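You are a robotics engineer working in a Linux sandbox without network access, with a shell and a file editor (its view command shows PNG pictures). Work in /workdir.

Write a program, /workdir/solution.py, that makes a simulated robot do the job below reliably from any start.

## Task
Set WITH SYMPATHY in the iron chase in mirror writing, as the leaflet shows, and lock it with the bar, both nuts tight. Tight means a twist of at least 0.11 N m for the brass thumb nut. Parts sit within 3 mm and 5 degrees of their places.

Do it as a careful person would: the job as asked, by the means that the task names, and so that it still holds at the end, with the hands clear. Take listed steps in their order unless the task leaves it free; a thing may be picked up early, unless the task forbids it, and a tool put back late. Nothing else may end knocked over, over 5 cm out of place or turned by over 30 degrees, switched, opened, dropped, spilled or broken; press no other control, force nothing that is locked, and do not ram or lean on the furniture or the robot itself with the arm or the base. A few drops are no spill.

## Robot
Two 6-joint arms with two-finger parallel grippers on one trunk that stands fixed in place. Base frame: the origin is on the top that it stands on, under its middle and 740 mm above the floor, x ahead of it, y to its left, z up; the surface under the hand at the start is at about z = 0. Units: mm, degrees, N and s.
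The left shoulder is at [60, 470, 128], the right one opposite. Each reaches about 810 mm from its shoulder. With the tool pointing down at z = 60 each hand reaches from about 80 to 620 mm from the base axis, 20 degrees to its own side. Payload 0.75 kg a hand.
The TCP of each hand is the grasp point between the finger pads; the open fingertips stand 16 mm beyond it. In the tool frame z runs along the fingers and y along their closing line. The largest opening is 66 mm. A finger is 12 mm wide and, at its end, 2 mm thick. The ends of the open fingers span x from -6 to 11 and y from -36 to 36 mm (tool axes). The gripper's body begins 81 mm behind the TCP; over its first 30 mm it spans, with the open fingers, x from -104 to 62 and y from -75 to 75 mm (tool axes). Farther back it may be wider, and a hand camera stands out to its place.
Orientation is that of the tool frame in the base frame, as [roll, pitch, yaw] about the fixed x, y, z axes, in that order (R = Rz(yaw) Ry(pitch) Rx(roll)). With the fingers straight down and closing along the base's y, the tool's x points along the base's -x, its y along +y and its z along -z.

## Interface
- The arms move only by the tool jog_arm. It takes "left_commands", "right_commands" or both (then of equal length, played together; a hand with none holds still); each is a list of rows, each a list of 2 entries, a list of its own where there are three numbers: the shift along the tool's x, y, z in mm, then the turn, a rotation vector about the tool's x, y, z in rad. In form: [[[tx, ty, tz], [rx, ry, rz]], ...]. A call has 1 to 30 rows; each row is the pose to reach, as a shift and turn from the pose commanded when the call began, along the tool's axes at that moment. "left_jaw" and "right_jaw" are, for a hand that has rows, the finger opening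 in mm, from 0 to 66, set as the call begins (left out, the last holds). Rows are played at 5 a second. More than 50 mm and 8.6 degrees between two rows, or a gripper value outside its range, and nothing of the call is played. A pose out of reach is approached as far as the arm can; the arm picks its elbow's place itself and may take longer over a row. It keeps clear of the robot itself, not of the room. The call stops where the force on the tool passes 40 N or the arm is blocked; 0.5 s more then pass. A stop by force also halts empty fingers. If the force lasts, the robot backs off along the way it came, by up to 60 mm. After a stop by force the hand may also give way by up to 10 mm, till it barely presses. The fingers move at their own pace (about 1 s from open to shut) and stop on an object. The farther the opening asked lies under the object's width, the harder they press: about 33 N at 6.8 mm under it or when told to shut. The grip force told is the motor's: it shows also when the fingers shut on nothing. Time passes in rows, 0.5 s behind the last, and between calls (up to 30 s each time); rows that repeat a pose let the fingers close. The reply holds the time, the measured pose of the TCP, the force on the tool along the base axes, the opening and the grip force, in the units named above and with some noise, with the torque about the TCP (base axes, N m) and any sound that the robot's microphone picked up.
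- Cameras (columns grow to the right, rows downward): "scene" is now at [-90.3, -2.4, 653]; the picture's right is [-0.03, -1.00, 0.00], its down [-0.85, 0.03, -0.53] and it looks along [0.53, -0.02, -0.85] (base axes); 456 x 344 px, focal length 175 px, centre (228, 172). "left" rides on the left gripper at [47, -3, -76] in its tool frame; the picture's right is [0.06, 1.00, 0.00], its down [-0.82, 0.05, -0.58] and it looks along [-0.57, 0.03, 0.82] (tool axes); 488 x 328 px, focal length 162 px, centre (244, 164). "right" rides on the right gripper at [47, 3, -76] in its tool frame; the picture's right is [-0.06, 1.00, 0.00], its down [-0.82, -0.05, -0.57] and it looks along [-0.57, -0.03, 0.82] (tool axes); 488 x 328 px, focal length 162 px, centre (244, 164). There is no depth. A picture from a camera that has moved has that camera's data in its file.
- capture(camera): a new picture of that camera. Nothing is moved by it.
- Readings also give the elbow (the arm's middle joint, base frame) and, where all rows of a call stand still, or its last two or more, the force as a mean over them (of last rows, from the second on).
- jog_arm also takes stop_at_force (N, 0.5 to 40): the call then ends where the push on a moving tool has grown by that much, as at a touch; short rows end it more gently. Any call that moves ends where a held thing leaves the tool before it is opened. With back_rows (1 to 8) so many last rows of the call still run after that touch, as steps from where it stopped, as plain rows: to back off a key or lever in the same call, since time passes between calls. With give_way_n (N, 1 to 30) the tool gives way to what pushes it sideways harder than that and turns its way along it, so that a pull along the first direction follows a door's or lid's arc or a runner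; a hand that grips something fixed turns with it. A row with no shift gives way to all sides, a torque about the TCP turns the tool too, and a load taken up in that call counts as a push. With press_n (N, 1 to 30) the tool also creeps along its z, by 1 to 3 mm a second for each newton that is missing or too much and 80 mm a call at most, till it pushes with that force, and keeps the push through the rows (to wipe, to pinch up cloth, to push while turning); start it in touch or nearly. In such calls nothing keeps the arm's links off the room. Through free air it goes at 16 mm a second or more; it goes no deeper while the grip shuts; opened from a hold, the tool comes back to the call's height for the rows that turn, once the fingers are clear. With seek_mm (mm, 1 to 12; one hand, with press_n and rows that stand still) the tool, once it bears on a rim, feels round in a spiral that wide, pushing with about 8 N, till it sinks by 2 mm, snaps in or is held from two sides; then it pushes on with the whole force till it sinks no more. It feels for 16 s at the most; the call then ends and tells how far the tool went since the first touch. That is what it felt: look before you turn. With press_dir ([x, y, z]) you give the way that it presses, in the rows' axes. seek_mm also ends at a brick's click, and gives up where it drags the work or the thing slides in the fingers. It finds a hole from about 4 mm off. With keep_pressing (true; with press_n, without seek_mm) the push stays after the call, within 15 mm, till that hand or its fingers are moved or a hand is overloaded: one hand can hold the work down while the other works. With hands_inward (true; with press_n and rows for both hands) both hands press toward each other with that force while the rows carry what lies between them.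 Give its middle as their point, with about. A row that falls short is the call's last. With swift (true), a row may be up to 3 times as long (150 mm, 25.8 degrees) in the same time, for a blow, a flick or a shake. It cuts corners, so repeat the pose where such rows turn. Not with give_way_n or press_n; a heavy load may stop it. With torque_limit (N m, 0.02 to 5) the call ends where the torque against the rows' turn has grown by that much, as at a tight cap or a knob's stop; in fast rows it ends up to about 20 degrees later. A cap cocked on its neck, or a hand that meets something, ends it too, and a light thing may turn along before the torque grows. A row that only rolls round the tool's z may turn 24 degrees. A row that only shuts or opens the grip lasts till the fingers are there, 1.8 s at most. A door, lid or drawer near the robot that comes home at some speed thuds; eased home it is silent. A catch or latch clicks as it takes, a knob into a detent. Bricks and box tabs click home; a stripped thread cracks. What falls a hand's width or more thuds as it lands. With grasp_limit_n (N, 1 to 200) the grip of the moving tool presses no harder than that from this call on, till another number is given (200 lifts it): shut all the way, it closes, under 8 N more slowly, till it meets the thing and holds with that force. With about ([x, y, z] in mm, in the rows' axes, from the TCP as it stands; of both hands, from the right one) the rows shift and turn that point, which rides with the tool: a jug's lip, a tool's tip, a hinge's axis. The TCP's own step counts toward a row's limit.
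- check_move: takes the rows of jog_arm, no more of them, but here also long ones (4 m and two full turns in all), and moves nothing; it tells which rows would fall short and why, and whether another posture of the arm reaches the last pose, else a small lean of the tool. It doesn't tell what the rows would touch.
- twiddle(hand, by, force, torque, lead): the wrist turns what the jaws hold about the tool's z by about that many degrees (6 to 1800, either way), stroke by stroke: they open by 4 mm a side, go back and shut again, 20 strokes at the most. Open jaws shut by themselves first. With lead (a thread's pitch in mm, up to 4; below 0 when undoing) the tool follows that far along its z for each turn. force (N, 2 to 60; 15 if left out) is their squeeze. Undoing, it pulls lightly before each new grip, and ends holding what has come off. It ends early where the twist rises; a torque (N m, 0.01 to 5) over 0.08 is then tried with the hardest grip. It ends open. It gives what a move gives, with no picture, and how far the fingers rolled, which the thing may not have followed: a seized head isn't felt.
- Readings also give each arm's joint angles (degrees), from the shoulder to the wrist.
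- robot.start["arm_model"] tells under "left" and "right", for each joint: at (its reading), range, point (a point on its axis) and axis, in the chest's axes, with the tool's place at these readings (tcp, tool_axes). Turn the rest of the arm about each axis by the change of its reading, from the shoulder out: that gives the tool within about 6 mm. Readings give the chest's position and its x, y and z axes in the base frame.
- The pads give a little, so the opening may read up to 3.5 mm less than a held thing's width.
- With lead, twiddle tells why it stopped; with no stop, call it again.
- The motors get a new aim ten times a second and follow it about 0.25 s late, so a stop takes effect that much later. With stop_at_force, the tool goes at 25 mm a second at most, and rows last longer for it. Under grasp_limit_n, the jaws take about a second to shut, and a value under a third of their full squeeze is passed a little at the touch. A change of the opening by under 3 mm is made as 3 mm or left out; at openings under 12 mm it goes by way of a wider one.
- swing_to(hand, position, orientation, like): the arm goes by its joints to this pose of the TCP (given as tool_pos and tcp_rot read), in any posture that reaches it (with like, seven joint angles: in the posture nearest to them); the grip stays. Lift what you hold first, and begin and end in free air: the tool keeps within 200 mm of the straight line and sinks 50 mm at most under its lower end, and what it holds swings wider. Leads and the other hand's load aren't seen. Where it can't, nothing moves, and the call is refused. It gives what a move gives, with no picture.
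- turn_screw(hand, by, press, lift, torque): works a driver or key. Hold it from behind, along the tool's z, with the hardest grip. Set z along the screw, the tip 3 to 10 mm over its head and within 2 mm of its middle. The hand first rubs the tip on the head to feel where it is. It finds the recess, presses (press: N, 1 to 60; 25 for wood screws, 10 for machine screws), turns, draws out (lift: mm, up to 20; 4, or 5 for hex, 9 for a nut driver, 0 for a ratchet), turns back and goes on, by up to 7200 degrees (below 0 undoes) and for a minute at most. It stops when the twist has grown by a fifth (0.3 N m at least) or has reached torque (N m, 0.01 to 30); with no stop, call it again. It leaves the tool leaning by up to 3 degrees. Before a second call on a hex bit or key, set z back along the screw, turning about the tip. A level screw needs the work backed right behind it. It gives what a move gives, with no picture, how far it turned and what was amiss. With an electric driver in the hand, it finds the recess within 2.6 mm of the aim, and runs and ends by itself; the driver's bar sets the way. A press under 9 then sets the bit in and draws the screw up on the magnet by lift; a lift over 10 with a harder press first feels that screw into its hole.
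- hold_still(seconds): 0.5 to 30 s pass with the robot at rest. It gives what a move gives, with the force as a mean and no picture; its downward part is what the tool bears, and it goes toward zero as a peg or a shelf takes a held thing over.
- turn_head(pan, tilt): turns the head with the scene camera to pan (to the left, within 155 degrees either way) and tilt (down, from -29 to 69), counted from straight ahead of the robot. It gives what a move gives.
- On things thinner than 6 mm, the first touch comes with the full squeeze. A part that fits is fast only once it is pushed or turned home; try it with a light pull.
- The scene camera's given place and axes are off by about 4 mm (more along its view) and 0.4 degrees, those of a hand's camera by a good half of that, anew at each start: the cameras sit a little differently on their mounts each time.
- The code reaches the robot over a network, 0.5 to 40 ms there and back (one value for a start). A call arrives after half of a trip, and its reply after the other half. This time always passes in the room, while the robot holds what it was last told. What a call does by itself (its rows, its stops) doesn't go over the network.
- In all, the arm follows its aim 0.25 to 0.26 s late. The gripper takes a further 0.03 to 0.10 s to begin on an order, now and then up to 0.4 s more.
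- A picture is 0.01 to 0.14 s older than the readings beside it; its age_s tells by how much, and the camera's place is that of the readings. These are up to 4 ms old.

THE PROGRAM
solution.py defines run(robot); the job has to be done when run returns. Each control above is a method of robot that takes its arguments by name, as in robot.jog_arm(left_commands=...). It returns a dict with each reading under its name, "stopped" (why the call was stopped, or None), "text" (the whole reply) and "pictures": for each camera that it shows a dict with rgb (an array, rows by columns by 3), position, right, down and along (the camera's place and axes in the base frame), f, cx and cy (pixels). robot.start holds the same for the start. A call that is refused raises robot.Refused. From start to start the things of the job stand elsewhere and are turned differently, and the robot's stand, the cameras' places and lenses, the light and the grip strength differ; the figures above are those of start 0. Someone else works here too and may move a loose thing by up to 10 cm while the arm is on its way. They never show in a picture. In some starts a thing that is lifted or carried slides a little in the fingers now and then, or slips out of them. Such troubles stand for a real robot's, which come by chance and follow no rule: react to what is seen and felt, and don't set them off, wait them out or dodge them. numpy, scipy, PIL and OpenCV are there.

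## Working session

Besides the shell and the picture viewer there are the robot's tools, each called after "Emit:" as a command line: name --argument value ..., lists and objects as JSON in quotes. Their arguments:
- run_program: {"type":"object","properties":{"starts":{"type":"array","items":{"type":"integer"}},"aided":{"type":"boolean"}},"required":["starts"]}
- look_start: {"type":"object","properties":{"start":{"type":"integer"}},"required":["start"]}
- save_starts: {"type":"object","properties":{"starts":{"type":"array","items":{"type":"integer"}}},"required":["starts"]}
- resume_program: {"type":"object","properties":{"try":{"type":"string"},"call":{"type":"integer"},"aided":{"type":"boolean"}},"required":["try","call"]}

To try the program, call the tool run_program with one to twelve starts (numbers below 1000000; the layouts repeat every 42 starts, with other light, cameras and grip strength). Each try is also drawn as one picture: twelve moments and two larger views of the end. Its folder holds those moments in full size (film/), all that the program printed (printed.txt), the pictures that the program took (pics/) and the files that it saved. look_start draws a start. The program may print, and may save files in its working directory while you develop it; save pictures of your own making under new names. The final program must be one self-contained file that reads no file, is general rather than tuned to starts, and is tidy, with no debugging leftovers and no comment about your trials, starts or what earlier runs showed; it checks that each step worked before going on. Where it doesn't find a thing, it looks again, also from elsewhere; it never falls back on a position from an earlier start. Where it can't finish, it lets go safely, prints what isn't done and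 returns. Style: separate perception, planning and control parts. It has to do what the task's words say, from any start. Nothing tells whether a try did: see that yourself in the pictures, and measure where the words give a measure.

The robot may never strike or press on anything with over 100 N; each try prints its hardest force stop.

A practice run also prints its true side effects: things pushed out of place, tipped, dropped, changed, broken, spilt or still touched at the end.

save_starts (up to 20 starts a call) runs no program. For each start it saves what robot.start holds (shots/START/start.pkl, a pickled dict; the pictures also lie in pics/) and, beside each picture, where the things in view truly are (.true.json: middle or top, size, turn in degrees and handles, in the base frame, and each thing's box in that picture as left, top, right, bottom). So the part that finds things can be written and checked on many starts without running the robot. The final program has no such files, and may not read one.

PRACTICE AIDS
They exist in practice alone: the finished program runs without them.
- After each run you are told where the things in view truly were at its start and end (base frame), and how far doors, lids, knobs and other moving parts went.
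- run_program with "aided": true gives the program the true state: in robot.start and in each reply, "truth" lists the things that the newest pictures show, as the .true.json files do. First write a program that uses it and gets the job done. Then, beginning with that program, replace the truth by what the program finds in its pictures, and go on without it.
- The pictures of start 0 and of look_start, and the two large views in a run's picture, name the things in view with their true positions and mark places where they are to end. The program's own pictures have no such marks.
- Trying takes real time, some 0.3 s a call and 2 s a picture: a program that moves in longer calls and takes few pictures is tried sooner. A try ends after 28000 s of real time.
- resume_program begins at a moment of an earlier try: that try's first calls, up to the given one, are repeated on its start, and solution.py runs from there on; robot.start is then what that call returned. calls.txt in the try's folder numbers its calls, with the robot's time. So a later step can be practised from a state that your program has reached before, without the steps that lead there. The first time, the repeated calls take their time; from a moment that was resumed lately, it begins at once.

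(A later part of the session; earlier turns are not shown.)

```bash
cd /workdir && sed -n 400,780p src/80*
```

```text
            self._bring(arm, target, -3.5, y + 1, 27, limit=NEVER)
            self._aim(arm)
        raise Trouble(f'the {arm.load.shape.name} does not fit in its row')

    def set_strip(self, arm, index, target):
        """Dips one end of a strip in, touches the wall with it, and lays the strip a finger's room from the type."""
        back = min(SLOTS[index].spare - 1.3, 15)
        entry = -back + 2.5 * (back < 15)
        self.scout.travel(arm, self._tool(arm, target, entry, 6, 45))
        self._aim(arm)
        arm.reach(self._tool(arm, target, entry, 6, 32, DIP), 12)
        for side in (1, -1):
            for x, z in ((entry, 18.5), (-back, 17), (-back, 12)):
                self._bring(arm, target, x, side * 6, z, side * DIP)
            reached = NEVER
            for y in (-0.3, -2.6, -4.9, -7):
                before = reached
                reached = side * self._bring(arm, target, -back, side * y, 12, side * DIP, limit=NEVER)[1]
                if before - reached < 1.2:
                    break
            if self._bring(arm, target, -back, side * (reached + 0.4), 3, limit=NEVER)[2] < 8:
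                return self.let_go(arm)
        raise Trouble('the strip does not go down')

    def push_strip(self, part, index):
        """Pushes a strip that lies in the chase up to the type, which packs the row."""
        choice = self.planner.push(SLOTS[index])
        if choice is None:
            raise Trouble('the strip is out of reach')
        arm, tool = choice[0], inverse(self.bench.chase.frame) @ choice[1]
        self.scout.travel(arm, backed_off(self.bench.chase.frame @ shift(-15) @ tool), PUSH_OPENING)
        earlier = part.views[-1:]
        self.check_rest(arm, part, part.frame)
        if self.offset(part, index)[0] < -3.5:
            self.bench.prop_up(part, earlier + part.views)
        if part not in self.bench.parts or not self.is_placed(part, index):
            raise Trouble('the strip does not lie flat in the chase')
        chase, behind = self.bench.chase.frame, self.offset(part, index)[0] - 7
        arm.reach(chase @ shift(behind, 0, 16) @ tool)
        for ahead in (behind, 5.5, -5):
            arm.creep(chase @ shift(ahead) @ tool)
            rep(arm, '    push', chase @ tool)  #dev
        self.scout.back_off(arm)
        self.check_rest(arm, part, chase @ SLOTS[index].frame)
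        if part in self.bench.parts and self.is_packed(part, index):
            self.mark_set(part, index)

    def _peck(self, arm, target, aside, above, holes):
        """Lowers the load onto the studs' tops, harder if it seems to give. True if they have gone into its holes."""
        feet = np.array([(0, y, -arm.load.shape.half[2]) for y in holes])
        for push in (5, 8):
            arm.creep(self._tool(arm, target, *aside, above - push), 2)
            rep(arm, '    peck', self._tool(arm, target, *aside, above))  #dev
            self._aim(arm)
            depth = STUD_TOP - apply(inverse(self.bench.chase.frame) @ arm.load.frame, feet)[:, 2].max()
            say('    holes', (apply(inverse(self.bench.chase.frame) @ arm.load.frame, feet) - (STUD_X, 0, STUD_TOP)).ravel())  #dev
            if not 1.6 < depth < 3:
                break
        return depth > 2.6

    def thread_on(self, arm, target, holes):
        """Brings the load's holes over the studs and lowers it a little, again and again till they are in."""
        above = STUD_TOP - target[2, 3] + arm.load.shape.half[2]
        self.scout.travel(arm, self._tool(arm, target, 0, 0, above + 22))
        self._aim(arm)
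        for attempt in range(14):
            aside = rz(2.4 * attempt)[:2, 0] * 0.6 * max(attempt - 1, 0) ** 0.5
            arm.reach(self._tool(arm, target, *aside, above + 4), 6)
            self._aim(arm)
            arm.settle(self._tool(arm, target, *aside, above + 3), 0.45, 1.5)
            rep(arm, '    over', self._tool(arm, target, *aside, above + 3))  #dev
            if self._peck(arm, target, aside, above, holes):
                return
        raise Trouble(f'the {arm.load.shape.name} would not go on')

    def set_bar(self, arm, target):
        """Threads the bar on the studs, dips one end in, touches the wall with it and lowers the other."""
        self.thread_on(arm, target, (-STUD_Y, STUD_Y))
        for side in (1, -1, 1, -1):
            for x, y, z in ((0, 2, 18), (0, 2, 12.5), (-0.5, -3.3, 12.5)):
                self._bring(arm, target, x, side * y, z, side * DIP, limit=NEVER)
            if self._bring(arm, target, -0.5, side * -2.2, 6, limit=NEVER)[2] < 10:
                return self.let_go(arm)
        raise Trouble('the bar does not go down')

    def set_nut(self, arm, index, target):
        self.thread_on(arm, target, (0,))
        nut, arm.load = arm.load, None
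        nut.set, self.started[index] = True, [nut, 0.0]
        self.turn_nut(arm, index)

    def resume_nut(self, nut, index):
        """Takes hold again of a nut that was left on its stud."""
        nut.set, self.started[index] = True, self.started.get(index, [nut, 0.0])
        choice = self.planner.easiest([self._hold_nut(index, yaw) for yaw in np.arange(0, 360, 30) * DEG])
        if choice is None:
            raise Trouble('the nut is out of reach')
        arm, tool = choice[0], inverse(nut.frame) @ choice[1]
        self.scout.travel(arm, backed_off(nut.frame @ tool), NUT_OPENING + 5)
        height = self._nut_height(arm, index)
        self.started[index][1] = max(self.started[index][1], (THREAD - height + 1.5) * 2 * np.pi)
        self.enclose(arm, nut.frame @ tool)
        self._grip_nut(arm)
        self.turn_nut(arm, index)

    def _nut_height(self, arm, index):
        """How far a started nut is seen to be above the bar. One that isn't on its stud is looked for."""
        view, nut = arm.look(), self.started[index][0]
        self.scout.check_chase(view)
        seen = fit_edges(nut.guess(), [view], self.bench.around(nut), (5, 3, 2, 1.5), (0.3, 0.3, 4, 1e-4, 1e-4, 1e-4))
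        say('    nut', seen.match, self.offset(seen, index) * DD)  #dev
        if seen.match < 0.45:
            del self.started[index]
            self.scout.lose(nut, nut.centre)
            raise Trouble('the nut is not on its stud')
        return self.offset(seen, index)[2]

    def _grip_nut(self, arm):
        arm.set_jaw(0)
        if arm.opening < 23:
            arm.set_jaw(NUT_OPENING)
            raise Trouble('the grip on the nut failed')

    def _hold_nut(self, index, yaw):
        """The tool's pose on a started nut, which has sunk by the thread's pitch of 1 mm for each turn."""
        nut, turned = self.started[index]
        nut.frame = self.bench.chase.frame @ shift(z=max(THREAD - turned / (2 * np.pi), 0)) @ SLOTS[index].frame
        return nut.frame @ pose(rz(yaw)) @ NUT_HOLD

    def _swivel(self, arm, index, angle, **options):
        """Takes the hand clockwise round a nut's axis. Returns the last pose aimed at."""
        start = heading(inverse(self._hold_nut(index, 0) @ inverse(NUT_HOLD)) @ arm.tool() @ inverse(NUT_HOLD))
        yaws = np.linspace(start, start - angle, 2 + int(abs(angle) / (15 * DEG)))
        tools = [self._hold_nut(index, yaw) for yaw in yaws[1:]]
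        arm.follow([arm.solve(tool) for tool in tools], 70, free=False, **options)
        return tools[-1]

    def _stroke(self, arm, index, end):
        """Turns a gripped nut, by small steps near the bar, and returns the greatest twist that is felt.

        It goes on till the wrist's roll is at an end, the nut is firm or the fingers slip round on a seated nut."""
        twists = [0.0]
        while arm.joints[5] < end - 3 * DEG and twists[-1] < FIRM and max(twists[:-10], default=0) < SEATED:
            start, free_run = arm.joints[5], THREAD * 2 * np.pi - self.started[index][1]
            angle = min(end - start, max(free_run, (4 if twists[-1] > 0.05 else 10) * DEG))
            self._swivel(arm, index, angle, **({'torque_limit': 0.15} if angle > 20 * DEG else {}))
            self.started[index][1] += arm.joints[5] - start
            twists.append(arm.twist())
            rep(arm, f'      turn {self.started[index][1] / DEG:.0f} tw {twists[-1]:.2f} {arm.reply[arm.name + "_torque"][2]} {true_nut(arm)} {arm.reply.get("sound")}', arm.tool())  #dev
        return max(twists)

    def turn_nut(self, arm, index):
        """Screws down the nut between the fingers, stroke by stroke."""
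        low, high = arm.roll_range()
        say('    range', low / DEG, high / DEG, arm.joints / DEG)  #dev
        hide(self.scout, arm)  #dev
        try:
            twists = [self._stroke(arm, index, high)]
            while twists[-1] < FIRM and sum(twist > SNUG for twist in twists) < 3:
                if self.started[index][1] > 10 * 2 * np.pi:
                    raise Trouble('the nut does not get tight')
                arm.set_jaw(NUT_OPENING)
                goal = self._swivel(arm, index, low - arm.joints[5])
                rep(arm, '    back', goal)  #dev
                arm.settle(goal, 1.2, 1.5, 3)
                self._grip_nut(arm)
                rep(arm, f'    shut {true_nut(arm)}', goal)  #dev
                twists.append(self._stroke(arm, index, high))
        finally:
            arm.set_jaw(NUT_OPENING)
        self.scout.back_off(arm)
        if self._nut_height(arm, index) < 4:
            self.mark_set(self.started[index][0], index)
            print(f'A nut is tightened to {max(twists):.2f} N m.')

    def strangers(self, index):
        """The loose parts that lie in or on the chase, save one that is in the place to be filled next."""
        return [part for part in self.bench.loose if within(part, self.bench.chase)
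                and not (part.shape is SLOTS[index].shape and self.is_placed(part, index))]

    def fill(self, index):
        """Does the next step toward having a slot filled. What doesn't belong in the chase is taken out first."""
        slot, strangers = SLOTS[index], self.strangers(index)
        if index in self.started:
            return self.resume_nut(self.started[index][0], index)
        loose = [part for part in self.bench.loose if part.shape is slot.shape]
        placed = [part for part in loose if self.is_placed(part, index)]
        if placed and slot.shape is NUT:
            return self.resume_nut(placed[0], index)
        if placed and (slot.shape is not STRIP or self.is_followed(index)):
            return self.mark_set(placed[0], index)
        if placed and not strangers:
            return self.push_strip(placed[0], index)
        others = [part for part in strangers if part not in loose or self.in_doubt or placed]
        clearing = next(filter(None, map(self.planner.relay, others)), None)
        parts = [part for part in loose if part in strangers] or [part for part in loose if part.sure] or loose
        if clearing or placed or set(others) - set(loose):
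            self.carry(clearing, index, others[0])
        elif parts:
            goals = [self.bench.chase.frame @ slot.frame @ turned for turned in symmetries(slot.shape)]
            self.carry(self.planner.next_move(parts, goals), index, parts[0])
        else:
            self.look_for(slot.shape, index)

    def carry(self, move, index, wanted=None):
        """Makes a move. Without one, the part that is wanted may not lie as it is thought to."""
        if move is None:
            if wanted:
                self.scout.study(wanted)
            raise Trouble('no way was found to grip a part')
        part, arm, entry = move.part, move.pick.arm, move.part.frame @ move.pick.grasp.entry
        say(f'move {index} {desc(part)} {arm.name} cost {move.cost:.1f} open {move.pick.opening} tilt {lean(entry @ pose(ry(np.pi))) / DEG:.0f} roll {move.pick.grasp.roll / DEG:.0f}', 'direct' if move.rest is None else move.target[:3, 3])  #dev
        target = inverse(self.bench.chase.frame) @ move.target
        try:
            self.take(move)
            if move.rest is not None:
                return self.lay_down(arm, move.target, move.rest)
            if part.shape is NUT:
                return self.set_nut(arm, index, target)
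            if part.shape is BAR:
                self.set_bar(arm, target)
            elif part.shape is STRIP:
                self.set_strip(arm, index, target)
            else:
                self.set_block(arm, index, target)
            place = self.bench.chase.frame @ target
            self.check_rest(arm, part, shift(*(part.centre - place[:3, 3])[:2]) @ place)
            self.in_doubt |= not self.is_placed(part, index)
        except Trouble:
            say('trouble', sys.exc_info()[1])  #dev
            self.planner.failures.append((arm, entry))
            if arm.load:
                self.in_doubt |= move.rest is None
                self.put_back(arm)
            raise

    def put_back(self, arm):
        """After trouble, lays what a hand still holds on the mat, or looks for what it has lost."""
        part = arm.load
        for _ in range(3):
            with contextlib.suppress(Trouble):
                arm.set_jaw(0)
                if arm.opening < 5:
                    break
                self.scout.back_off(arm)
                move = self.planner.unload(arm)
                if move:
                    self.lay_down(arm, move.target, move.rest)
            if not arm.load:
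                return
        place = arm.tool()[:3, 3]
        self.empty_hand(arm)
        self.scout.lose(part, place)

    def empty_hand(self, arm):
        """Lowers what a hand may hold straight down, lets go of it and backs off."""
        if arm.load and arm.opening > 5:
            bottom = apply(arm.tool() @ arm.held, arm.load.shape.corners)[:, 2].min()
            with contextlib.suppress(Trouble):
                arm.creep(shift(z=self.bench.level(arm.tool()[:3, 3]) - bottom) @ arm.tool())
        if arm.load:
            arm.load = None
            arm.set_jaw(arm.opening + 10)
        self.scout.back_off(arm)

    def look_for(self, shape, index):
        """Looks closer at the parts that may have been misread, turns them up, or else looks everywhere."""
        doubtful = [part for part in self.bench.loose if part.shape.colour == shape.colour == WOOD
                    and (not part.sure or len(self.bench.of(part.shape)) > NEEDED[part.shape])]
        doubtful.sort(key=lambda part: (part.studies, abs(part.shape.half[0] - shape.half[0])))
        face_down = [part for part in doubtful if not part.sure and part.studies < 6 and part.match > 0.55
                     and lean(part.frame) > 45 * DEG and np.abs(part.shape.half - shape.half).max() < 2.5]
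        if doubtful and doubtful[0].studies < 2:
            self.scout.study(doubtful[0])
        elif face_down:
            face_down[0].studies += 1
            self.carry(self.planner.relay(face_down[0]), index)
        else:
            self.scout.survey(*self.scout.WIDE)

    def is_home(self, index, views):
        """Whether the views show a set part in its place. A strip or the bar is held there by what follows it."""
        part = self.filled[index]
        if part.shape in (STRIP, BAR) and (self.filled[index + 1] or self.is_followed(index)):
            return True
        seen = Part(part.shape, self.bench.chase.frame @ SLOTS[index].frame)
        views = views_of(views, seen.corners, 4)
        self.bench.parts[self.bench.parts.index(part)] = seen
        self.bench.refit(seen, views)
        legible = legibility(seen, views, self.bench.around(seen)) if part.shape.name in BLOCKS else 1
        self.bench.parts[self.bench.parts.index(seen)] = part
        say('    home', index, desc(seen), f'l{legible:.2f}', *self.strays(seen, index))  #dev
        lies_right = self.is_packed if part.shape is STRIP else self.is_placed
        home = seen.match > 0.42 and legible > 0.3 and lies_right(seen, index)
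        part.frame = seen.frame if home or seen.match > 0.6 else part.frame
        return home

    def faults(self):
        """Looks the chase over, up to three times. Returns the filled slots whose parts aren't right."""
        views, faults = [], [index for index, part in enumerate(self.filled) if part]
        for _ in range(3):
            views = self.scout.view_chase(views)
            faults = [index for index in faults if not self.is_home(index, views)]
            if not faults:
                break
        return faults

    def mend(self):
        """While no nut is on, takes a part that isn't right, and all that was set after it, for loose again.

        Parts that have been lost sight of are looked for in the chase, where they would be in the way."""
        self.in_doubt, faults = False, self.faults()
        say('mend', faults)  #dev
        if faults and not self.started:
            undone = list(filter(None, self.filled[faults[0]:]))
            self.filled[faults[0]:] = [None] * (len(SLOTS) - faults[0])
            for part in undone:
                part.set = False
            self.scout.study(undone[0])
        if len(self.bench.parts) <= len(SLOTS):
            corners = self.bench.chase.corners[:, :2]
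            self.scout.survey(corners.min(0), corners.max(0))

    def work(self):
        """Fills the slots in their order; the chase is looked over before it is locked and when things go wrong."""
        steps = collections.Counter()
        for k in range(START[0]): self.filled[k] = False  #dev
        while None in self.filled:
            index = self.filled.index(None)
            self.scout.arms[0].robot.note('state', state=snap(self))  #dev
            if index >= STOP[0]: return  #dev
            steps[index] += 1
            if steps[index] > 40:
                raise Trouble(f'the {SLOTS[index].shape.name} could not be set')
            try:
                if self.in_doubt and not self.strangers(index) or steps[index] % 8 == 0:
                    self.mend()
                else:
                    self.fill(index)
            except Trouble as trouble:
                say('TROUBLE', sys.exc_info()[1])  #dev
                print(f'Trying again: {trouble}.')
                self.empty_hands()

    def empty_hands(self):
        for arm in self.scout.arms:
            with contextlib.suppress(Trouble):
                self.empty_hand(arm)

    def stand_clear(self):
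        """Lets go of everything and parks the arms."""
        self.empty_hands()
        for arm in self.scout.arms:
            with contextlib.suppress(Trouble):
                self.scout.park(arm)


def run(robot):
    robot = Logged(robot)  #dev
    try:
        setter = Setter(Scout(robot))
    except Trouble as trouble:
        print(f'Nothing is set: {trouble}.')
        return
    try:
        setter.scout.take_stock()
        setter.work()
        undone = setter.faults()
    except Exception as error:
        say(traceback.format_exc())  #dev
        print(f'Stopped: {error}.')
        undone = [index for index, part in enumerate(setter.filled) if not part]
    setter.stand_clear()
    print('Not in place: ' + ', '.join(SLOTS[index].shape.name for index in undone) if undone else 'Set and locked.')
```

```bash
cd /workdir && cat dev/e_h4.py; echo -------; cat dev/e_h2.py; echo ------; cat src/20* | sed -n 1,277p
```

```text
import pickle,glob,numpy as np
X,Y=np.arange(-14,14.01,.25),np.arange(-18,18.01,.25)
def middle(t,cols,end,half):
    ways=np.arange(end-half,end+half+.01,.25); ends=[]
    for s in (-1,1):
        q=t[np.ix_(np.round((np.array(cols)+14)*4).astype(int),np.round((s*ways+18)*4).astype(int))].mean(0)
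        ends.append(s*np.average(ways[1:],weights=np.maximum(np.diff(q),0)**2+1e-9))
    return np.mean(ends)
for half in (2.25,3):
  for cosmin in (.9,.8,.7):
    P=[];V=[]
    for fn in sorted(glob.glob('tmp/h_0*.pkl')):
        for r in pickle.load(open(fn,'rb')):
            if r['name']=='H' and r['kind']=='read' and r['n']>1:
                a=w=0
                for p in r['patches']:
                    e=p['eye']-[0,0,11.5]; d=np.linalg.norm(e); f=e[2]/d
                    if f>cosmin and (p['labels'][20:-20,16:-16]==4).mean()>.9:
                        v=middle(p['tones'],(-2,0,2),2.25,half)-middle(p['tones'],(-7.75,-6.5,6.5,7.75),12.25,half)
                        k=(f*150/d)**4; a+=k*np.clip(v,-.8,.8); w+=k
                        if d<170: V.append(v)
                P.append((a/(w+.3),w,r['margin']))
    P=np.array(P); print(half,cosmin,len(P),'rise %.2f sd %.2f min %.2f'%(P[:,0].mean(),P[:,0].std(),P[:,0].min()),'none',(P[:,1]==0).sum(),'| close views %d mean %.2f sd %.2f min %.2f'%(len(V),np.mean(V),np.std(V),min(V)),'| 4042',P[-1].round(2))
-------
import sys,os,pickle,json,importlib.util; sys.path.insert(0,'/workdir/dev')
from replay import *
from PIL import Image
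d='/workdir/runs/058_start4042'
os.makedirs('/tmp/start4042',exist_ok=True); os.chdir('/tmp/start4042')
sp=importlib.util.spec_from_file_location('old',d+'/solution.py'); m=importlib.util.module_from_spec(sp); sp.loader.exec_module(m)
m.Logged=lambda r:r; fill=m.Setter.fill; K={}
def f2(s,i):
    if i==13: K['s']=s; raise KeyboardInterrupt
    return fill(s,i)
m.Setter.fill=f2
try: m.run(Replay(d))
except KeyboardInterrupt: pass
s=K['s']; b=s.bench; arm=s.scout.arms[1]
def view(n,o):
    p='/workdir/runs/056_start4042/pics/%d_right'%n; j={k:np.array(v) if isinstance(v,list) else v for k,v in json.load(open(p+'.json')).items()}
    j['rgb']=np.array(Image.open(p+'.png').convert('RGB')); return arm.calibration.locate(j,o,False)
V={n:view(n,o) for n,o in ((534,40),(536,44),(539,66),(542,66),(545,66),(550,44))}
H=[p for p in b.loose if p.shape.name=='H'][0]; b.parts.remove(H)
flip=m.pose(m.rz(np.pi))
p=b.find_block([V[534],V[536],V[550]],np.array([-70.,-323,22])); print(m.desc(p))
for ns in ([534],[536],[550],[534,536],[539],[542],[545],[534,536,539,542,545],list(V)):
    vs=[V[n] for n in ns]; so=b.solids(p.centre,50)
    print(ns,'direct',[round(b.fit(m.Part(p.shape,p.frame@f),vs).gain,1) for f in (np.eye(4),flip)],'leg',round(m.legibility(p,vs,so),2))
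    print('    list',[f'{q.shape.name} y{m.heading(q.frame)/m.DEG:.0f} t{m.lean(q.frame)/m.DEG:.0f} g{q.gain:.1f}{"F"*q.flat}' for q in [b.fit(q,vs) for q in m.read_block(vs,p.frame,p.shape.half,so)]])
def patch(v,frame):
    pts=m.apply(frame,m.lattice(np.arange(-14,14.01,.25),np.arange(-18,18.01,.25),[m.BLOCK_HEIGHT/2]))
    at=np.float32(v.project(pts)-.5).reshape(113,145,2)
    return dict(rgb=cv2.remap(v.rgb,at,None,cv2.INTER_CUBIC),tones=cv2.remap(np.float32(v.tones),at,None,cv2.INTER_LINEAR),labels=v.labels_at(pts).reshape(113,145),eye=m.apply(m.inverse(frame),v.frame[:3,3]),balance=v.balance)
q=b.fit(m.Part(p.shape,p.frame@flip),list(V.values()))
pickle.dump([dict(kind='read',name='H',margin=0,gain=0,n=6,patches=[patch(v,q.frame) for v in V.values()])],open('/workdir/tmp/h_056_start4042.pkl','wb'))
------


MAT_HALF = np.array([139.0, 399.0])
MAT_TOP = 11.0
GRID_PITCH = 20.0

HIDDEN, MAT, PLAIN, STEEL, WOOD, BRASS = range(6)
ANY_TINT, REDDER, YELLOWER, DARKER = np.array([[0, 0, 0], [1, -1, 0], [0.5, 0.5, -1], [-0.3, -0.3, -0.3]])

# Sizes are those of the outlines in a picture; the rounded edges make the wood a little larger than that.
BLOCK_DEPTH, BLOCK_HEIGHT, GLYPH_HEIGHT, ROUNDING = 29.8, 23.0, 2.4, 0.25
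BLOCK_WIDTHS = {'butterfly': 44.4, 'W': 28.9, 'I': 11.7, 'T': 18.9, 'H': 21.9,
                'S': 17.9, 'Y': 20.85, 'M': 27.0, 'P': 19.5, 'A': 22.85}
ROWS = (['butterfly', *'WITH', 'butterfly'], [*'SYMPATHY'])

# The mirrored glyphs as x, y pairs, clockwise, holes counter-clockwise; of a symmetric one the right half.
GLYPHS = {
    'butterfly': ['1.8 5.1 7.5 8.5 12.7 9.9 17.4 10.1 19.7 8.4 18.7 5.7 13.7 1.7 10.4 -2.7 9 -6.9 3 -9.4'],
    'W': ['2.1 12.2 5.7 -3.5 8.9 12.2 12.6 12.2 7.8 -12.2 3.5 -12.2 0.1 4'],
    'I': ['2.7 12.3 2.7 -12.3'],
    'T': ['8 12.5 8 8.4 2 8.4 2 -12.3'],
    'H': ['4.9 2.6 4.9 12.3 9.4 12.3 9.4 -12.3 4.9 -12.3 4.9 -1.8'],
    'Y': ['0.1 2.6 4.4 12.3 8.8 12.3 2 -2.2 2 -12.3'],
    'M': ['0.1 -5 5.6 12.2 11.7 12.2 11.7 -12.1 7.7 -12.1 7.7 5 1.7 -12.1'],
    'A': ['2.3 12.3 9.9 -12.3 5.6 -12.3 3.9 -6.4', '2.6 -2.1 0.1 6.5'],
    'S': ['-0.5 12.2 3.6 11.4 5.8 8.8 6.4 4.5 4.9 0.7 -2.2 -2.9 -3.6 -5.4 -2.4 -8 0.2 -8.6 2.2 -7.9 3.3 -5.5 7.1 -5.5 '
          '5.4 -10.3 1.3 -12.4 -4 -11.7 -6.7 -8.9 -7.6 -5 -6.1 -0.6 1.3 3.2 2.8 5.5 1.9 7.9 -1.5 8.4 -3.2 5.9 -6.8 5.9 '
          '-4.9 10.7'],
    'P': ['7.9 12.3 7.9 -12.3 3.8 -12.3 3.8 -3.2 -1.5 -3.2 -4.8 -2.3 -7.1 0.5 -7.9 4.6 -7.1 8.7 -4.8 11.5 -1.5 12.3',
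          '3.8 8.2 -1.3 8.2 -3.2 6.8 -3.7 4.6 -3.2 2.3 -1.3 0.9 3.8 0.9'],
}

# The chase's x axis points to its closed wall; heights count from its middle.
CHASE_HALF = np.array([65.2, 99.1, 9.3])
CHASE_BACK, CHASE_SIDE, CHASE_FLOOR = 52.6, 86.4, -3.0
STUD_X, STUD_Y, STUD_TOP, THREAD = -47.5, 55.0, 20.7, 5.7
STRIP_HALF = np.array([6.75, 85.25, 6.4])
BAR_HALF = np.array([11.0, 85.5, 7.5])
NUT_HALF = np.array([12.8, 12.8, 10.5])


def rectangle(x, y):
    return np.array([[x, y], [x, -y], [-x, -y], [-x, y]])


def circle(radius, sides, centre=(0, 0)):
    angles = np.arange(sides) * 2 * np.pi / sides
    return np.c_[np.sin(angles), np.cos(angles)] * radius / np.cos(np.pi / sides) ** 0.5 + centre


def edge(start, end, first, second, outward, tint, least=0.02):
    """Samples of an edge that shows where both normals face the eye, with more of the tint on its inner side."""
    length = np.linalg.norm(end - start)
    count = int(np.ceil(length / (2.5 + length / 40))) if length > 1 else 0
    places = (np.arange(count)[:, None] + 0.5) / max(count, 1)
    places = 0.5 + (places - 0.5) * max(1 - 1.5 / (length + 1e-9), 0)
    rest = np.r_[(end - start) / max(count, 1), first, second, outward, tint, least]
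    return np.c_[start + (end - start) * places, np.tile(rest, (count, 1))]


def sides_of(polygon):
    corners = np.c_[polygon, np.zeros(len(polygon))]
    ends = np.roll(corners, -1, axis=0)
    normals = unit(np.cross(UP, ends - corners))
    return zip(corners, ends, normals, np.roll(normals, 1, axis=0))


def prism(polygon, low, high, tint, crease=ANY_TINT):
    """The outline and the creases of an upright prism."""
    edges = []
    for start, end, side, before in sides_of(polygon):
        meetings = [(start + high * UP, end + high * UP, UP, side), (start + low * UP, end + low * UP, -UP, side),
                    (start + low * UP, start + high * UP, before, side)]
        for a, b, first, second in meetings:
            edges += [edge(a, b, first, -second, second, tint, 0), edge(a, b, -first, second, first, tint, 0)]
            if first @ second < 0.5:
                edges.append(edge(a, b, first, second, second, crease, 0.15))
    return edges


def relief(polygon, low, high, tint, up=UP):
    """The outline of a figure that stands out of a face, or lies in it."""
    return [edge(start + height * UP, end + height * UP, up, sign * side, side, tint, 0)
            for start, end, side, _ in sides_of(polygon) for height, sign in ((low, 1), (high, -1))]


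class Shape:
    """A part's size, colour class, tone within that class (0 is dark), edges and solid boxes (centre and half size)."""

    def __init__(self, name, half, colour, tone, edges, boxes=None):
        self.name, self.half, self.colour, self.tone = name, np.array(half, float), colour, tone
        self.boxes = np.array([(np.zeros(3), half)] if boxes is None else boxes, float)
        self.corners = lattice(*[(-1, 1)] * 3) * self.half
        self.edges = np.vstack(edges)


def block_shape(name):
    half = np.array([BLOCK_WIDTHS[name], BLOCK_DEPTH, BLOCK_HEIGHT]) / 2
    shoulder = half[2] - GLYPH_HEIGHT
    outlines = [np.array(text.split(), float).reshape(-1, 2) for text in GLYPHS[name]]
    outlines = [np.vstack([line, line[::-1] * (-1, 1)]) if line[:, 0].min() > 0 else line for line in outlines]
    edges = prism(rectangle(*half[:2]), -half[2], shoulder, YELLOWER)
    edges += [part for line in outlines for part in relief(line, shoulder, half[2], -YELLOWER)]
    shape = Shape(name, half, WOOD, 0.95, edges, [(-GLYPH_HEIGHT / 2 * UP, half - GLYPH_HEIGHT / 2 * UP)])
    canvas = np.zeros((32 * 8, 48 * 8), np.float32)
    cv2.fillPoly(canvas, [np.round((line + (24, 16)) * 8 - 0.5).astype(np.int32) for line in outlines], 1)
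    shape.ink = cv2.resize(cv2.GaussianBlur(canvas, (0, 0), 10), (48, 32), interpolation=cv2.INTER_AREA).T.ravel()
    return shape


def chase_shape():
    x, y, z = CHASE_HALF
    rim = np.array([[x, y], [x, -y], [-x, -y], [-x, -CHASE_SIDE], [CHASE_BACK, -CHASE_SIDE],
                    [CHASE_BACK, CHASE_SIDE], [-x, CHASE_SIDE], [-x, y]])
    edges = []
    for index, (start, end, side, _) in enumerate(sides_of(rim)):
        outer = index not in (3, 4, 5)
        edges += [edge(start + z * UP, end + z * UP, UP, -side, side, REDDER if outer else ANY_TINT),
                  edge(start + z * UP, end + z * UP, UP, side, side, ANY_TINT, 0.15)]
        foot = -z * UP if outer else CHASE_FLOOR * UP
        edges.append(edge(start + foot, end + foot, UP, side, side, ANY_TINT, 0.15))
    lip = np.array([[-x, -CHASE_SIDE, CHASE_FLOOR], [-x, CHASE_SIDE, CHASE_FLOOR]])
    edges.append(edge(*lip, UP, UP, np.array([-1, 0, 0]), ANY_TINT))
    wall = (y - CHASE_SIDE) / 2
    boxes = [((0, 0, (CHASE_FLOOR - z) / 2), (x, y, (CHASE_FLOOR + z) / 2)), ((x - wall, 0, 0), (wall, y, z))]
    for sign in (-1, 1):
        boxes += [((0, sign * (y - wall), 0), (x, wall, z)), ((STUD_X, sign * STUD_Y, STUD_TOP - 12), (3, 3, 12))]
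    return Shape('chase', CHASE_HALF, STEEL, 0, edges, boxes)


def bar_shape():
    edges = prism(rectangle(*BAR_HALF[:2]), -BAR_HALF[2], BAR_HALF[2], ANY_TINT)
    for sign, face in itertools.product((-1, 1), (-1, 1)):
        edges += relief(circle(3.3, 10, (0, sign * STUD_Y)), face * BAR_HALF[2], face * BAR_HALF[2], DARKER, face * UP)
    return Shape('bar', BAR_HALF, STEEL, 1, edges)


def nut_shape():
    radius, _, top = NUT_HALF
    edges = prism(circle(radius, 24), top - 12, top, YELLOWER, YELLOWER)
    edges += prism(circle(7, 16), -top, top - 12, ANY_TINT)
    for face in (-1, 1):
        edges += relief(circle(3, 10), face * top, face * top, DARKER, face * UP)
    head = [((0, 0, top - 6), (x * radius, y * radius, 6)) for x, y in ((1, 0.4), (0.75, 0.75), (0.4, 1))]
    return Shape('nut', NUT_HALF, BRASS, 1, edges, head + [((0, 0, 0), (5, 5, top))])


BLOCKS = {name: block_shape(name) for name in BLOCK_WIDTHS}
STRIP = Shape('strip', STRIP_HALF, WOOD, 0.38, prism(rectangle(*STRIP_HALF[:2]), -STRIP_HALF[2], STRIP_HALF[2], REDDER))
CHASE, BAR, NUT = chase_shape(), bar_shape(), nut_shape()

# The posture in which an arm waits: waist, shoulder, elbow, forearm roll, wrist pitch and wrist roll.
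PARKED = np.array([0, -9.5, 101.5, 0, 88, 0]) * DEG

# A finger's outline as the hand camera sees it, in tool axes; y counts from the half opening.
TIP = np.array([3.8, 0.0, 16.1])
FINGER = np.array([[-17.1, 4.5, -28.9], [-1.25, 0.1, 16.1], [8.85, 0.1, 16.1], [8.85, 2.1, 15], [14.5, 14.55, -13],
                   [29, 16, -47.5], [29, 90, -47.5], [-9, 90, -90], [-40, 10, -90]])


def finger_outline(opening, side):
    return (FINGER + (0, opening / 2, 0)) * (1, side, 1)


def fingers_shape(opening):
    edges = []
    for side in (-1, 1):
        outline = finger_outline(opening, side)
        for index, outward in ((0, (0, -side, 0)), (1, (0, -side, 0)), (3, (1, 0, 1))):
            edges.append(edge(*outline[index:index + 2], -UP, -UP, np.array(outward), DARKER))
    return Shape('fingers', np.zeros(3), HIDDEN, 0, edges)


class Part:
    """A thing of the job and its pose."""

    def __init__(self, shape, frame):
        self.shape, self.frame = shape, frame
        self.match = self.gain = self.support = 0.0
        self.views, self.information = [], None
        self.flat = self.set = self.sure = False
        self.studies = 0

    @property
    def centre(self):
        return self.frame[:3, 3]

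    @property
    def corners(self):
        return apply(self.frame, self.shape.corners)

    def guess(self):
        """A copy that can be fitted without moving this part."""
        return Part(self.shape, self.frame)

    def solids(self):
        return [(self.frame @ shift(*centre), half) for centre, half in self.shape.boxes]


def box_points(low, high, spacing, radius):
    """Points on a box's surface, each with the room that it needs."""
    points = lattice(*[np.linspace(a, b, int(np.ceil((b - a) / spacing)) + 1) for a, b in zip(low, high)])
    points = points[(np.isclose(points, low) | np.isclose(points, high)).any(1)]
    return np.c_[points, np.full(len(points), radius)]


@functools.lru_cache
def hand_points(opening):
    """The fingers at an opening, and the rail, camera, bracket and wrist behind them, in tool axes."""
    half = opening / 2
    finger = [box_points((-1.25 - 0.36 * back, half + 0.1 * back, TIP[2] - back),
                         (8.85 + 0.3 * back, half + 2 + 0.45 * back, TIP[2] - back + 1e-3), 4 + back / 4, back / 25)
              for back in (0, 3, 6, 10, 15, 20, 26, 33, 41, 50, 62)]
    finger = np.vstack(finger + [box_points((-28, half + 8, -81), (29, half + 40, -47), 20, 4)])
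    body = [((-25, -77, -110), (25, 77, -81)), ((25, -25, -100), (65, 25, -76)),
            ((-110, -30, -150), (-55, 30, -102)), ((-40, -50, -220), (40, 50, -110))]
    return np.vstack([finger, finger * (1, -1, 1, 1)] + [box_points(low, high, 22, 6) for low, high in body])


def load_points(shape, held):
    points = box_points(-shape.half, shape.half, 12, 0)
    return np.c_[apply(held, points[:, :3]), points[:, 3]]


def clearance(tool, points, solids):
    """The least room between points that ride on the tool and the table or one of the solids."""
    places = apply(tool, points[:, :3])
    least, low, high = (places[:, 2] - points[:, 3]).min(), places.min(0) - 20, places.max(0) + 20
    for frame, half in solids:
        extent = np.abs(frame[:3, :3]) @ half
        if (frame[:3, 3] + extent > low).all() and (frame[:3, 3] - extent < high).all():
            beyond = np.abs((places - frame[:3, 3]) @ frame[:3, :3]) - half
            least = min(least, (np.linalg.norm(np.maximum(beyond, 0), axis=1) - points[:, 3]).min())
    return least


MAT_SOLID = (shift(z=MAT_TOP / 2), np.r_[MAT_HALF + 1, MAT_TOP / 2])
LEAFLET_FACE, LEAFLET_SIZE = shift(175) @ pose(ry(27 * DEG)), (420, 297)
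Slot = collections.namedtuple('Slot', 'shape frame spare')


def lay_out():
    """The parts' places in the chase in the leaflet's order, with the room left beside each."""
    slots, x, depth, width = [], CHASE_BACK, BLOCK_DEPTH + ROUNDING, 2 * (STRIP_HALF[0] + ROUNDING)
    for row in ROWS:
        y = -CHASE_SIDE
        for shape in map(BLOCKS.get, row):
            y += 2 * shape.half[0] + ROUNDING / 2
            middle = x - depth / 2, y - shape.half[0], CHASE_FLOOR + shape.half[2]
            slots.append(Slot(shape, pose(rz(-np.pi / 2), middle), CHASE_SIDE - y))
        x -= depth + width
        slots.append(Slot(STRIP, shift(x + width / 2, 0, CHASE_FLOOR + STRIP_HALF[2]), x - STUD_X - 3))
    slots.append(Slot(BAR, shift(STUD_X, 0, CHASE_FLOOR + BAR_HALF[2]), 0))
    nut_height = CHASE_FLOOR + 2 * BAR_HALF[2] + NUT_HALF[2]
    return slots + [Slot(NUT, shift(STUD_X, y, nut_height), 0) for y in (-STUD_Y, STUD_Y)]


def symmetries(shape):
    step = 30 if shape is NUT else 180 if shape in (STRIP, BAR, BLOCKS['I']) else 360
    return [pose(rz(yaw * DEG)) for yaw in range(0, 360, step)]


def settled(shape, frame):
    """Of the poses in which a part looks the same, the one that has a face or its top most nearly level."""
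    if shape in (STRIP, BAR):
        return min((frame @ pose(ry(angle * DEG)) for angle in range(0, 360, 90 if shape is STRIP else 180)), key=lean)
    if shape is NUT and abs(frame[2, 2]) < 0.9:
        return frame @ pose(rz(np.arctan2(frame[2, 1], frame[2, 0])))
    return frame


def within(part, chase):
    return (np.abs(apply(inverse(chase.frame), part.centre))[:2] < CHASE_HALF[:2]).all()


SLOTS = lay_out()
NEEDED = collections.Counter([CHASE] + [slot.shape for slot in SLOTS])
```

```bash
cd /workdir && sed -n 1,150p src/30*; cat dev/x_base.py
```

```text
# ======================================================================================================
# Perception: cameras and the mat
# ======================================================================================================

def reported_pose(picture):
    left, _, right = np.linalg.svd(np.array([picture['right'], picture['down'], picture['along']]).T)
    return pose(left @ right, picture['position'])


class View:
    """A picture with its camera's pose and lens (focal length and centre)."""

    def __init__(self, rgb, frame, lens):
        self.rgb, self.frame, self.lens = rgb, frame, np.array(lens, float)
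        smooth = cv2.GaussianBlur(rgb.astype(np.float32), (0, 0), 1.0) + 4
        red, green, blue = np.moveaxis(smooth, -1, 0)
        self.green = (green > 1.2 * red) & (green > 1.02 * blue) & (green > 25)
        self.pale = (smooth.min(-1) > 0.72 * smooth.max(-1)) & (green > 85) & ~self.green

    def rays(self, pixels):
        flat = (pixels - self.lens[1:]) / self.lens[0]
        return np.concatenate([flat, np.ones(flat.shape[:-1] + (1,))], -1)

    def on_level(self, pixels, height):
        rays = self.rays(pixels) @ self.frame[:3, :3].T
        reach = (height - self.frame[2, 3]) / np.minimum(rays[..., 2], -1e-3)
        return self.frame[:3, 3] + rays * reach[..., None]

    def project(self, points):
        local = (points - self.frame[:3, 3]) @ self.frame[:3, :3]
        return self.lens[1:] + self.lens[0] * local[..., :2] / np.maximum(local[..., 2:], 0.1)

    def colour_cast(self):
        """The gains of red, green and blue that give the mat its true colour; None without enough mat."""
        mat = self.rgb[::3, ::3][self.green[::3, ::3]] + 2.0
        return np.exp([-0.42, 0, -0.21]) / np.median(mat / mat[:, 1:2], axis=0) if len(mat) > 800 else None

    def classify(self, balance, mount, opening):
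        """Gives each pixel a colour class and a tone; it is hidden where the fingers are."""
        self.balance = balance
        smooth = (cv2.GaussianBlur(self.rgb.astype(np.float32), (0, 0), 0.8) + 2) * np.float32(balance)
        red, yellow = np.log(smooth[..., 0] / smooth[..., 1]), np.log(smooth[..., 1] / smooth[..., 2])
        warm = red + 0.12 * np.maximum(yellow, 0) > 0.1
        labels = np.where(red < -0.2, MAT, PLAIN).astype(np.uint8)
        corners = self.frame[:3, :3].T @ (np.c_[rectangle(*MAT_HALF - 3), [MAT_TOP] * 4] - self.frame[:3, 3]).T
        rays = self.rays(lattice(np.arange(0.0, labels.shape[1], 4), np.arange(0.0, labels.shape[0], 4)) + 2)
        over_mat = (rays @ np.cross(corners.T, np.roll(corners.T, -1, axis=0)).T > 0).all(1)
        over_mat = cv2.resize(np.uint8(over_mat).reshape(-1, labels.shape[0] // 4).T, labels.shape[::-1])
        labels[(labels == PLAIN) & (over_mat > 0)] = STEEL
        labels[warm] = WOOD
        labels[ndimage.binary_fill_holes(warm) & (red > -0.1) & (cv2.blur(np.float32(warm), (21, 21)) > 0.4)] = WOOD
        labels[(red > -0.15) & (yellow > np.interp(smooth[..., 1], (160, 215, 240), (0.68, 0.55, 0.17)))] = BRASS
        for side in (-1, 1):
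            outline = np.int32(self.project(apply(self.frame @ inverse(mount), finger_outline(opening, side))))
            cv2.fillPoly(labels, [outline], HIDDEN)
            cv2.polylines(labels, [outline], True, HIDDEN, 5)
        labels[:2] = labels[-2:] = labels[:, :2] = labels[:, -2:] = HIDDEN
        shine = np.log(smooth[..., 1] / np.median(np.r_[smooth[labels == MAT][::9, 1], 80]))
        self.labels = labels
        self.tones = np.float16(np.clip(np.where(labels == STEEL, shine / 0.5, yellow / 0.42), 0, 1))
        self.scenery = self.green = self.pale = None

    def outline(self, part):
        """The pixels within the outline of a part's corners."""
        hull = cv2.convexHull(np.int32(np.clip(self.project(part.corners), -2e3, 2e3)))
        return cv2.fillConvexPoly(np.zeros(self.labels.shape, np.uint8), hull, 1) > 0

    def labels_at(self, points, image=None):
        columns, rows = np.clip(self.project(points), 0, np.array(self.labels.shape[::-1]) - 1).astype(int).T
        return (self.labels if image is None else image)[rows, columns]


def mat_misfit(view, mats, stride):
    """For each mat pose (x, y, yaw): how many pixels are green beside that mat or pale upon it."""
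    rows, columns = np.mgrid[0:view.green.shape[0]:stride, 0:view.green.shape[1]:stride].reshape(2, -1)
    points = view.on_level(np.c_[columns, rows] + 0.5, MAT_TOP)
    near = np.linalg.norm(points - view.frame[:3, 3], axis=1) < 2.8 * view.frame[2, 3]
    green, pale = points[near & view.green[rows, columns]], points[near & view.pale[rows, columns]]

    def beyond(some, mat):
        return (np.abs((some[:, :2] - mat[:2]) @ rz(mat[2])[:2, :2]) - MAT_HALF).max(1, initial=-1e3)

    return np.array([(beyond(green, mat) > 1).sum() + (beyond(pale, mat) < -1).sum() for mat in mats])


def find_mat(picture):
    """The mat's frame in the robot's base frame, from a scene picture; None if it isn't in view."""
    view = View(picture['rgb'], reported_pose(picture), (picture['f'], picture['cx'], picture['cy']))
    solid = cv2.morphologyEx(view.green.astype(np.uint8), cv2.MORPH_OPEN, np.ones((3, 3), np.uint8))
    labels, count = ndimage.label(ndimage.binary_dilation(solid, iterations=4))
    if count == 0:
        return None
    rows, columns = np.nonzero(solid * (labels == np.bincount(labels[solid > 0]).argmax()))
    if len(rows) < 2500:
        return None
    points = view.on_level(np.c_[columns, rows] + 0.5, MAT_TOP)[:, :2]
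    corners = cv2.boxPoints(cv2.minAreaRect(points.astype(np.float32)))
    across = min(corners[1] - corners[0], corners[2] - corners[1], key=np.linalg.norm)
    mat = np.r_[corners.mean(0), np.arctan(across[1] / across[0])]
    for step in (32, 16, 8, 4, 2, 2, 1):
        choices = mat + lattice(*[(0, -1, 1)] * 3) * [step / 2, step, step / 800]
        mat = choices[mat_misfit(view, choices, 1).argmin()]
    return pose(rz(mat[2]), (mat[0], mat[1], 0))


def find_leaflet(picture, base):
    """A solid round the leaflet, which leans behind the mat; it is found by its print in a scene picture."""
    view = View(picture['rgb'], base @ reported_pose(picture), (picture['f'], picture['cx'], picture['cy']))
    (width, height), across = LEAFLET_SIZE, np.arange(-380.0, 381, 4)
    pixels = np.float32(view.project(apply(LEAFLET_FACE, lattice([0], across, np.arange(15.0, height, 4)))))
    grey = np.log(cv2.remap(view.rgb.max(-1), pixels.reshape(len(across), -1, 2), None, cv2.INTER_LINEAR) + 4.0)
    printed = ndimage.maximum_filter(np.abs(grey - ndimage.gaussian_filter1d(grey, 2.5, axis=0)), 7) > 0.06
    scores = np.convolve(printed.mean(1) - 0.4, np.ones(width // 4), 'valid')
    middles = across[width // 8:][:len(scores)][scores > scores.max() - 0.6]
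    half = np.array([60, (np.ptp(middles) + width) / 2, height / 2 + 20])
    return LEAFLET_FACE @ shift(half[0] - 12, (middles.min() + middles.max()) / 2, height / 2), half


class GridFit:
    """Finds a hand camera's pose from the lines printed on the mat."""

    def __init__(self, view):
        self.view = view
        grey = view.rgb.astype(np.float32) @ np.float32([0.3, 0.5, 0.2])
        grey = np.log(cv2.GaussianBlur(grey, (0, 0), 1.1) + 4)
        gx, gy = cv2.Sobel(grey, -1, 1, 0) / 8, cv2.Sobel(grey, -1, 0, 1) / 8
        xx, yy, xy = (cv2.Sobel(grey, -1, *order) / 4 for order in ((2, 0), (0, 2), (1, 1)))
        ridge = np.maximum(np.hypot((xx - yy) / 2, xy) - (xx + yy) / 2, 0)
        angle = np.arctan2(cv2.GaussianBlur(-xy * ridge, (0, 0), 2),
                           cv2.GaussianBlur((yy - xx) / 2 * ridge, (0, 0), 2)) / 2
        nx, ny = np.cos(angle), np.sin(angle)
        crest = -(xx * nx * nx + 2 * xy * nx * ny + yy * ny * ny)
        offset = (gx * nx + gy * ny) / np.maximum(crest, 1e-6)
        inner = cv2.erode(view.green.astype(np.uint8), np.ones((9, 9), np.uint8))
        crest = (crest * inner * (np.abs(offset) < 0.6))[2:-2, 2:-2]
        rows, columns = np.nonzero(crest > 0.004)
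        order = np.argsort(-crest[rows, columns])[:2000]
        self.weight = np.minimum(crest[rows, columns][order] / 0.03, 1)
        at = (rows[order] + 2, columns[order] + 2)
        self.pixels = np.c_[at[1] + offset[at] * nx[at], at[0] + offset[at] * ny[at]] + 0.5
        self.tangents = np.c_[ny[at], -nx[at]]

    def _marks(self):
        """Each mark's ray, the axis that its line crosses, its place on that axis and its weight."""
        view = self.view
        points = view.on_level(self.pixels, MAT_TOP)
        along = np.abs(unit(view.on_level(self.pixels + self.tangents, MAT_TOP) - points))
        axis = (along[:, 0] > along[:, 1]).astype(int)

_work = Setter.work
def work(self):
    start = int(os.getcwd().split('start')[-1])
    if start != 4052:
        STOP[0] = 15
        return _work(self)
    pl, arm = self.planner, self.scout.arms[0]
    for a in self.scout.arms: self.scout.park(a)
    part = self.bench.of(BLOCKS['A'])[0]
    say('A', desc(part), 'shoulder', arm.calibration.shoulder[:3, 3], arm.calibration.values)
    self.robot_note = None
    pickle.dump(snap(self), open('snap.pkl', 'wb'))
    out = []
    def ask(path):
        path = np.array(path)
        some = path[np.unique(np.linspace(0, len(path) - 1, 29).round().astype(int))]
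        try: return arm.robot.check_move(**arm._rows(some))['text'], some
        except arm.robot.Refused as r: return 'REFUSED ' + str(r), some
    # a grid of fingertip places, leans and rolls near the base
    sh = arm.calibration.shoulder[:3, 3]
    for r in (110, 124, 135, 150):
        for tilt in (20, 30, 40, 50, 60, 70):
            for yaw in (0, 45, 90, 135, 180, 270):
                d = unit((part.centre - sh) * (1, 1, 0))
                az = np.arctan2(d[1], d[0])
                R = rz(az) @ ry(np.pi + tilt * DEG) @ rz(yaw * DEG)
                tip = sh * (1, 1, 0) + r * d + 11 * UP
                tool = pose(R, tip) @ shift(*-TIP)
                a, b = arm.solve(backed_off(tool)), arm.solve(tool)
                if np.isnan(a).any() or np.isnan(b).any(): continue
                path = list(np.linspace(arm.joints, a, 16)) + [arm.solve(t) for t in (backed_off(tool), tool @ shift(z=-36), tool @ shift(z=-24), tool @ shift(z=-12), tool @ shift(z=-6), tool)]
                text, some = ask(path)
                out.append((r, tilt, yaw, tool, some, text))
    picks = pl._picks(part, carrying_grasps(part.shape)); picks2 = pl._picks(part, awkward_grasps(part.shape))
    say('picks', len(picks), len(picks2))
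    for pick in picks[:40] + picks2[:40]:
        tool = part.frame @ pick.grasp.entry
        a, b = arm.solve(backed_off(tool)), arm.solve(tool)
        text, some = ask(list(np.linspace(arm.joints, a, 16)) + [b])
        say('pick', round(pick.cost, 1), 'tilt', round(np.arccos(-tool[2, 2]) / DEG), (b / DEG).round(), round(folding(b) / DEG), round(folding(a) / DEG), text[:200].replace('\n', ' | '))
    pickle.dump(out, open('probe.pkl', 'wb'))
Setter.work = work
Setter.faults = lambda self: []
```

```bash
cd /workdir && grep -n "^picks\|^pick \|^A " runs/058_start4052/dev.txt | cut -c1-220 | head -90
```

```text
80:A A(-156.8,420.4,11.5) y8 t0 m0.85 g190 v6F shoulder [-288.22  433.7   126.63] [ -0.01   0.    -0.01   0.04  -0.04   0.09  -0.     0.    -0.    -0.    -0.     0.   -13.5   -0.49  -1.47  -0.     0.    -0.    -2.43   0.
81:picks 6 88
82:pick 3.5 tilt 30 [  1.  10. 131.  -6.  71. -10.] 156 152 every row is in reach
83:pick 3.7 tilt 40 [  2.  18. 126.  -7.  78.  -9.] 154 149 every row is in reach
84:pick 5.9 tilt 40 [  2.  16. 127.  -7.  78. 171.] 155 150 every row is in reach
85:pick 6.8 tilt 30 [  1.   8. 133.  -6.  72. 170.] 158 153 left hand would fall short: row 17 (row 17: the arm would meet the robot's body; short by 3.0 mm and 0.0 degrees; no clear posture reaches the last pose from he
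86:pick 10.7 tilt 20 [  0.   1. 137.  -6.  65. -12.] 160 156 left hand would fall short: row 17 (row 17: the arm would meet the robot's body; short by 19.0 mm and 0.0 degrees; no clear posture reaches the last pose from 
87:pick 55.9 tilt 10 [ -2.  -9. 142.  -5.  58. -14.] 163 160 left hand would fall short: row 17 (row 17: the arm would meet the robot's body; short by 51.0 mm and 0.0 degrees; no clear posture reaches the last pose from 
88:pick 3.5 tilt 40 [  2.  17. 127.  -7.  78.  -9.] 154 149 every row is in reach
89:pick 3.5 tilt 30 [  1.  10. 131.  -6.  71. -10.] 156 152 every row is in reach
90:pick 3.7 tilt 40 [  2.  18. 126.  -7.  78.  -9.] 154 149 every row is in reach
91:pick 4.3 tilt 40 [  2.  18. 125.  -7.  80.  -9.] 153 148 every row is in reach
92:pick 4.8 tilt 30 [  1.   9. 130.  -6.  73. -10.] 156 151 every row is in reach
93:pick 5.0 tilt 30 [  1.   9. 132.  -6.  72. -10.] 157 153 left hand would fall short: row 17 (row 17: the arm would meet the robot's body; short by 17.0 mm and 0.0 degrees; no clear posture reaches the last pose from h
94:pick 5.1 tilt 41 [ 10.  18. 127. -12.  77.  -2.] 154 150 every row is in reach
95:pick 5.2 tilt 40 [  2.  17. 125.  -7.  80.  -9.] 153 148 every row is in reach
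96:pick 5.6 tilt 30 [  1.  10. 130.  -6.  73. -10.] 155 151 every row is in reach
97:pick 5.7 tilt 40 [  2.  16. 128.  -7.  79. 171.] 155 151 every row is in reach
98:pick 5.9 tilt 40 [  2.  16. 127.  -7.  78. 171.] 155 150 every row is in reach
99:pick 6.2 tilt 31 [ -7.  11. 130.  -1.  72. -20.] 156 151 every row is in reach
100:pick 6.2 tilt 40 [  2.  16. 126.  -7.  80. 171.] 154 149 every row is in reach
101:pick 6.2 tilt 30 [  1.   8. 131.  -6.  73. -10.] 157 152 left hand would fall short: row 17 (row 17: the arm would meet the robot's body; short by 7.0 mm and 0.0 degrees; another posture of the arm reaches the last p
102:pick 6.3 tilt 40 [  2.  19. 124.  -7.  79.  -9.] 152 147 every row is in reach
103:pick 6.5 tilt 41 [ 10.  18. 126. -12.  79.  -2.] 154 149 every row is in reach
104:pick 6.5 tilt 31 [ 10.  10. 132. -12.  71.  -0.] 157 153 every row is in reach
105:pick 6.5 tilt 50 [  3.  24. 123.  -7.  85. 172.] 153 148 every row is in reach
106:pick 6.6 tilt 31 [ -7.  10. 129.  -0.  74. -19.] 155 151 every row is in reach
107:pick 6.7 tilt 50 [  3.  25. 120.  -7.  87.  -8.] 151 145 every row is in reach
108:pick 6.8 tilt 30 [  1.   8. 133.  -6.  72. 170.] 158 153 left hand would fall short: row 17 (row 17: the arm would meet the robot's body; short by 3.0 mm and 0.0 degrees; no clear posture reaches the last pose from h
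109:pick 7.2 tilt 40 [  2.  15. 126.  -7.  81. 171.] 155 149 every row is in reach
110:pick 7.4 tilt 50 [  3.  25. 121.  -7.  87. 172.] 151 146 every row is in reach
111:pick 7.4 tilt 41 [ -6.  17. 125.  -2.  81. 164.] 153 148 every row is in reach
112:pick 7.5 tilt 31 [ -8.   9. 131.  -1.  73. 160.] 157 153 every row is in reach
113:pick 7.7 tilt 31 [ 10.   9. 131. -12.  73.  -0.] 157 152 every row is in reach
114:pick 7.7 tilt 30 [  1.   7. 131.  -6.  74. 170.] 157 153 every row is in reach
115:pick 7.7 tilt 50 [  3.  24. 121.  -7.  87. 171.] 152 146 every row is in reach
116:pick 8.0 tilt 31 [ -8.   9. 130.  -1.  75. 160.] 157 152 every row is in reach
117:pick 8.1 tilt 30 [  1.   8. 131.  -6.  73. 170.] 157 152 every row is in reach
118:pick 8.1 tilt 40 [  2.  17. 125.  -7.  80. 171.] 153 148 every row is in reach
119:pick 8.2 tilt 43 [ 16.  19. 128. -16.  78.   4.] 155 151 every row is in reach
120:pick 8.3 tilt 30 [  1.   9. 132.  -6.  72. 170.] 157 153 every row is in reach
121:pick 8.3 tilt 41 [ -5.  19. 124.  -2.  81. -16.] 152 147 every row is in reach
122:pick 8.5 tilt 43 [ 16.  18. 126. -16.  80.   4.] 154 150 every row is in reach
123:pick 9.0 tilt 30 [  1.   7. 133.  -6.  72. 170.] 158 154 left hand would fall short: row 17 (row 17: the arm would meet the robot's body; short by 19.0 mm and 0.0 degrees; no clear posture reaches the last pose from 
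124:pick 9.1 tilt 35 [-14.  12. 128.   4.  76. -26.] 155 150 every row is in reach
125:pick 9.3 tilt 35 [-15.  12. 131.   3.  75. 153.] 157 152 every row is in reach
126:pick 9.6 tilt 35 [-14.  11. 130.   4.  76. 153.] 156 151 every row is in reach
127:pick 9.7 tilt 30 [  1.   6. 132.  -6.  74. 170.] 158 153 left hand would fall short: row 17 (row 17: the arm would meet the robot's body; short by 7.0 mm and 0.0 degrees; no clear posture reaches the last pose from h
```

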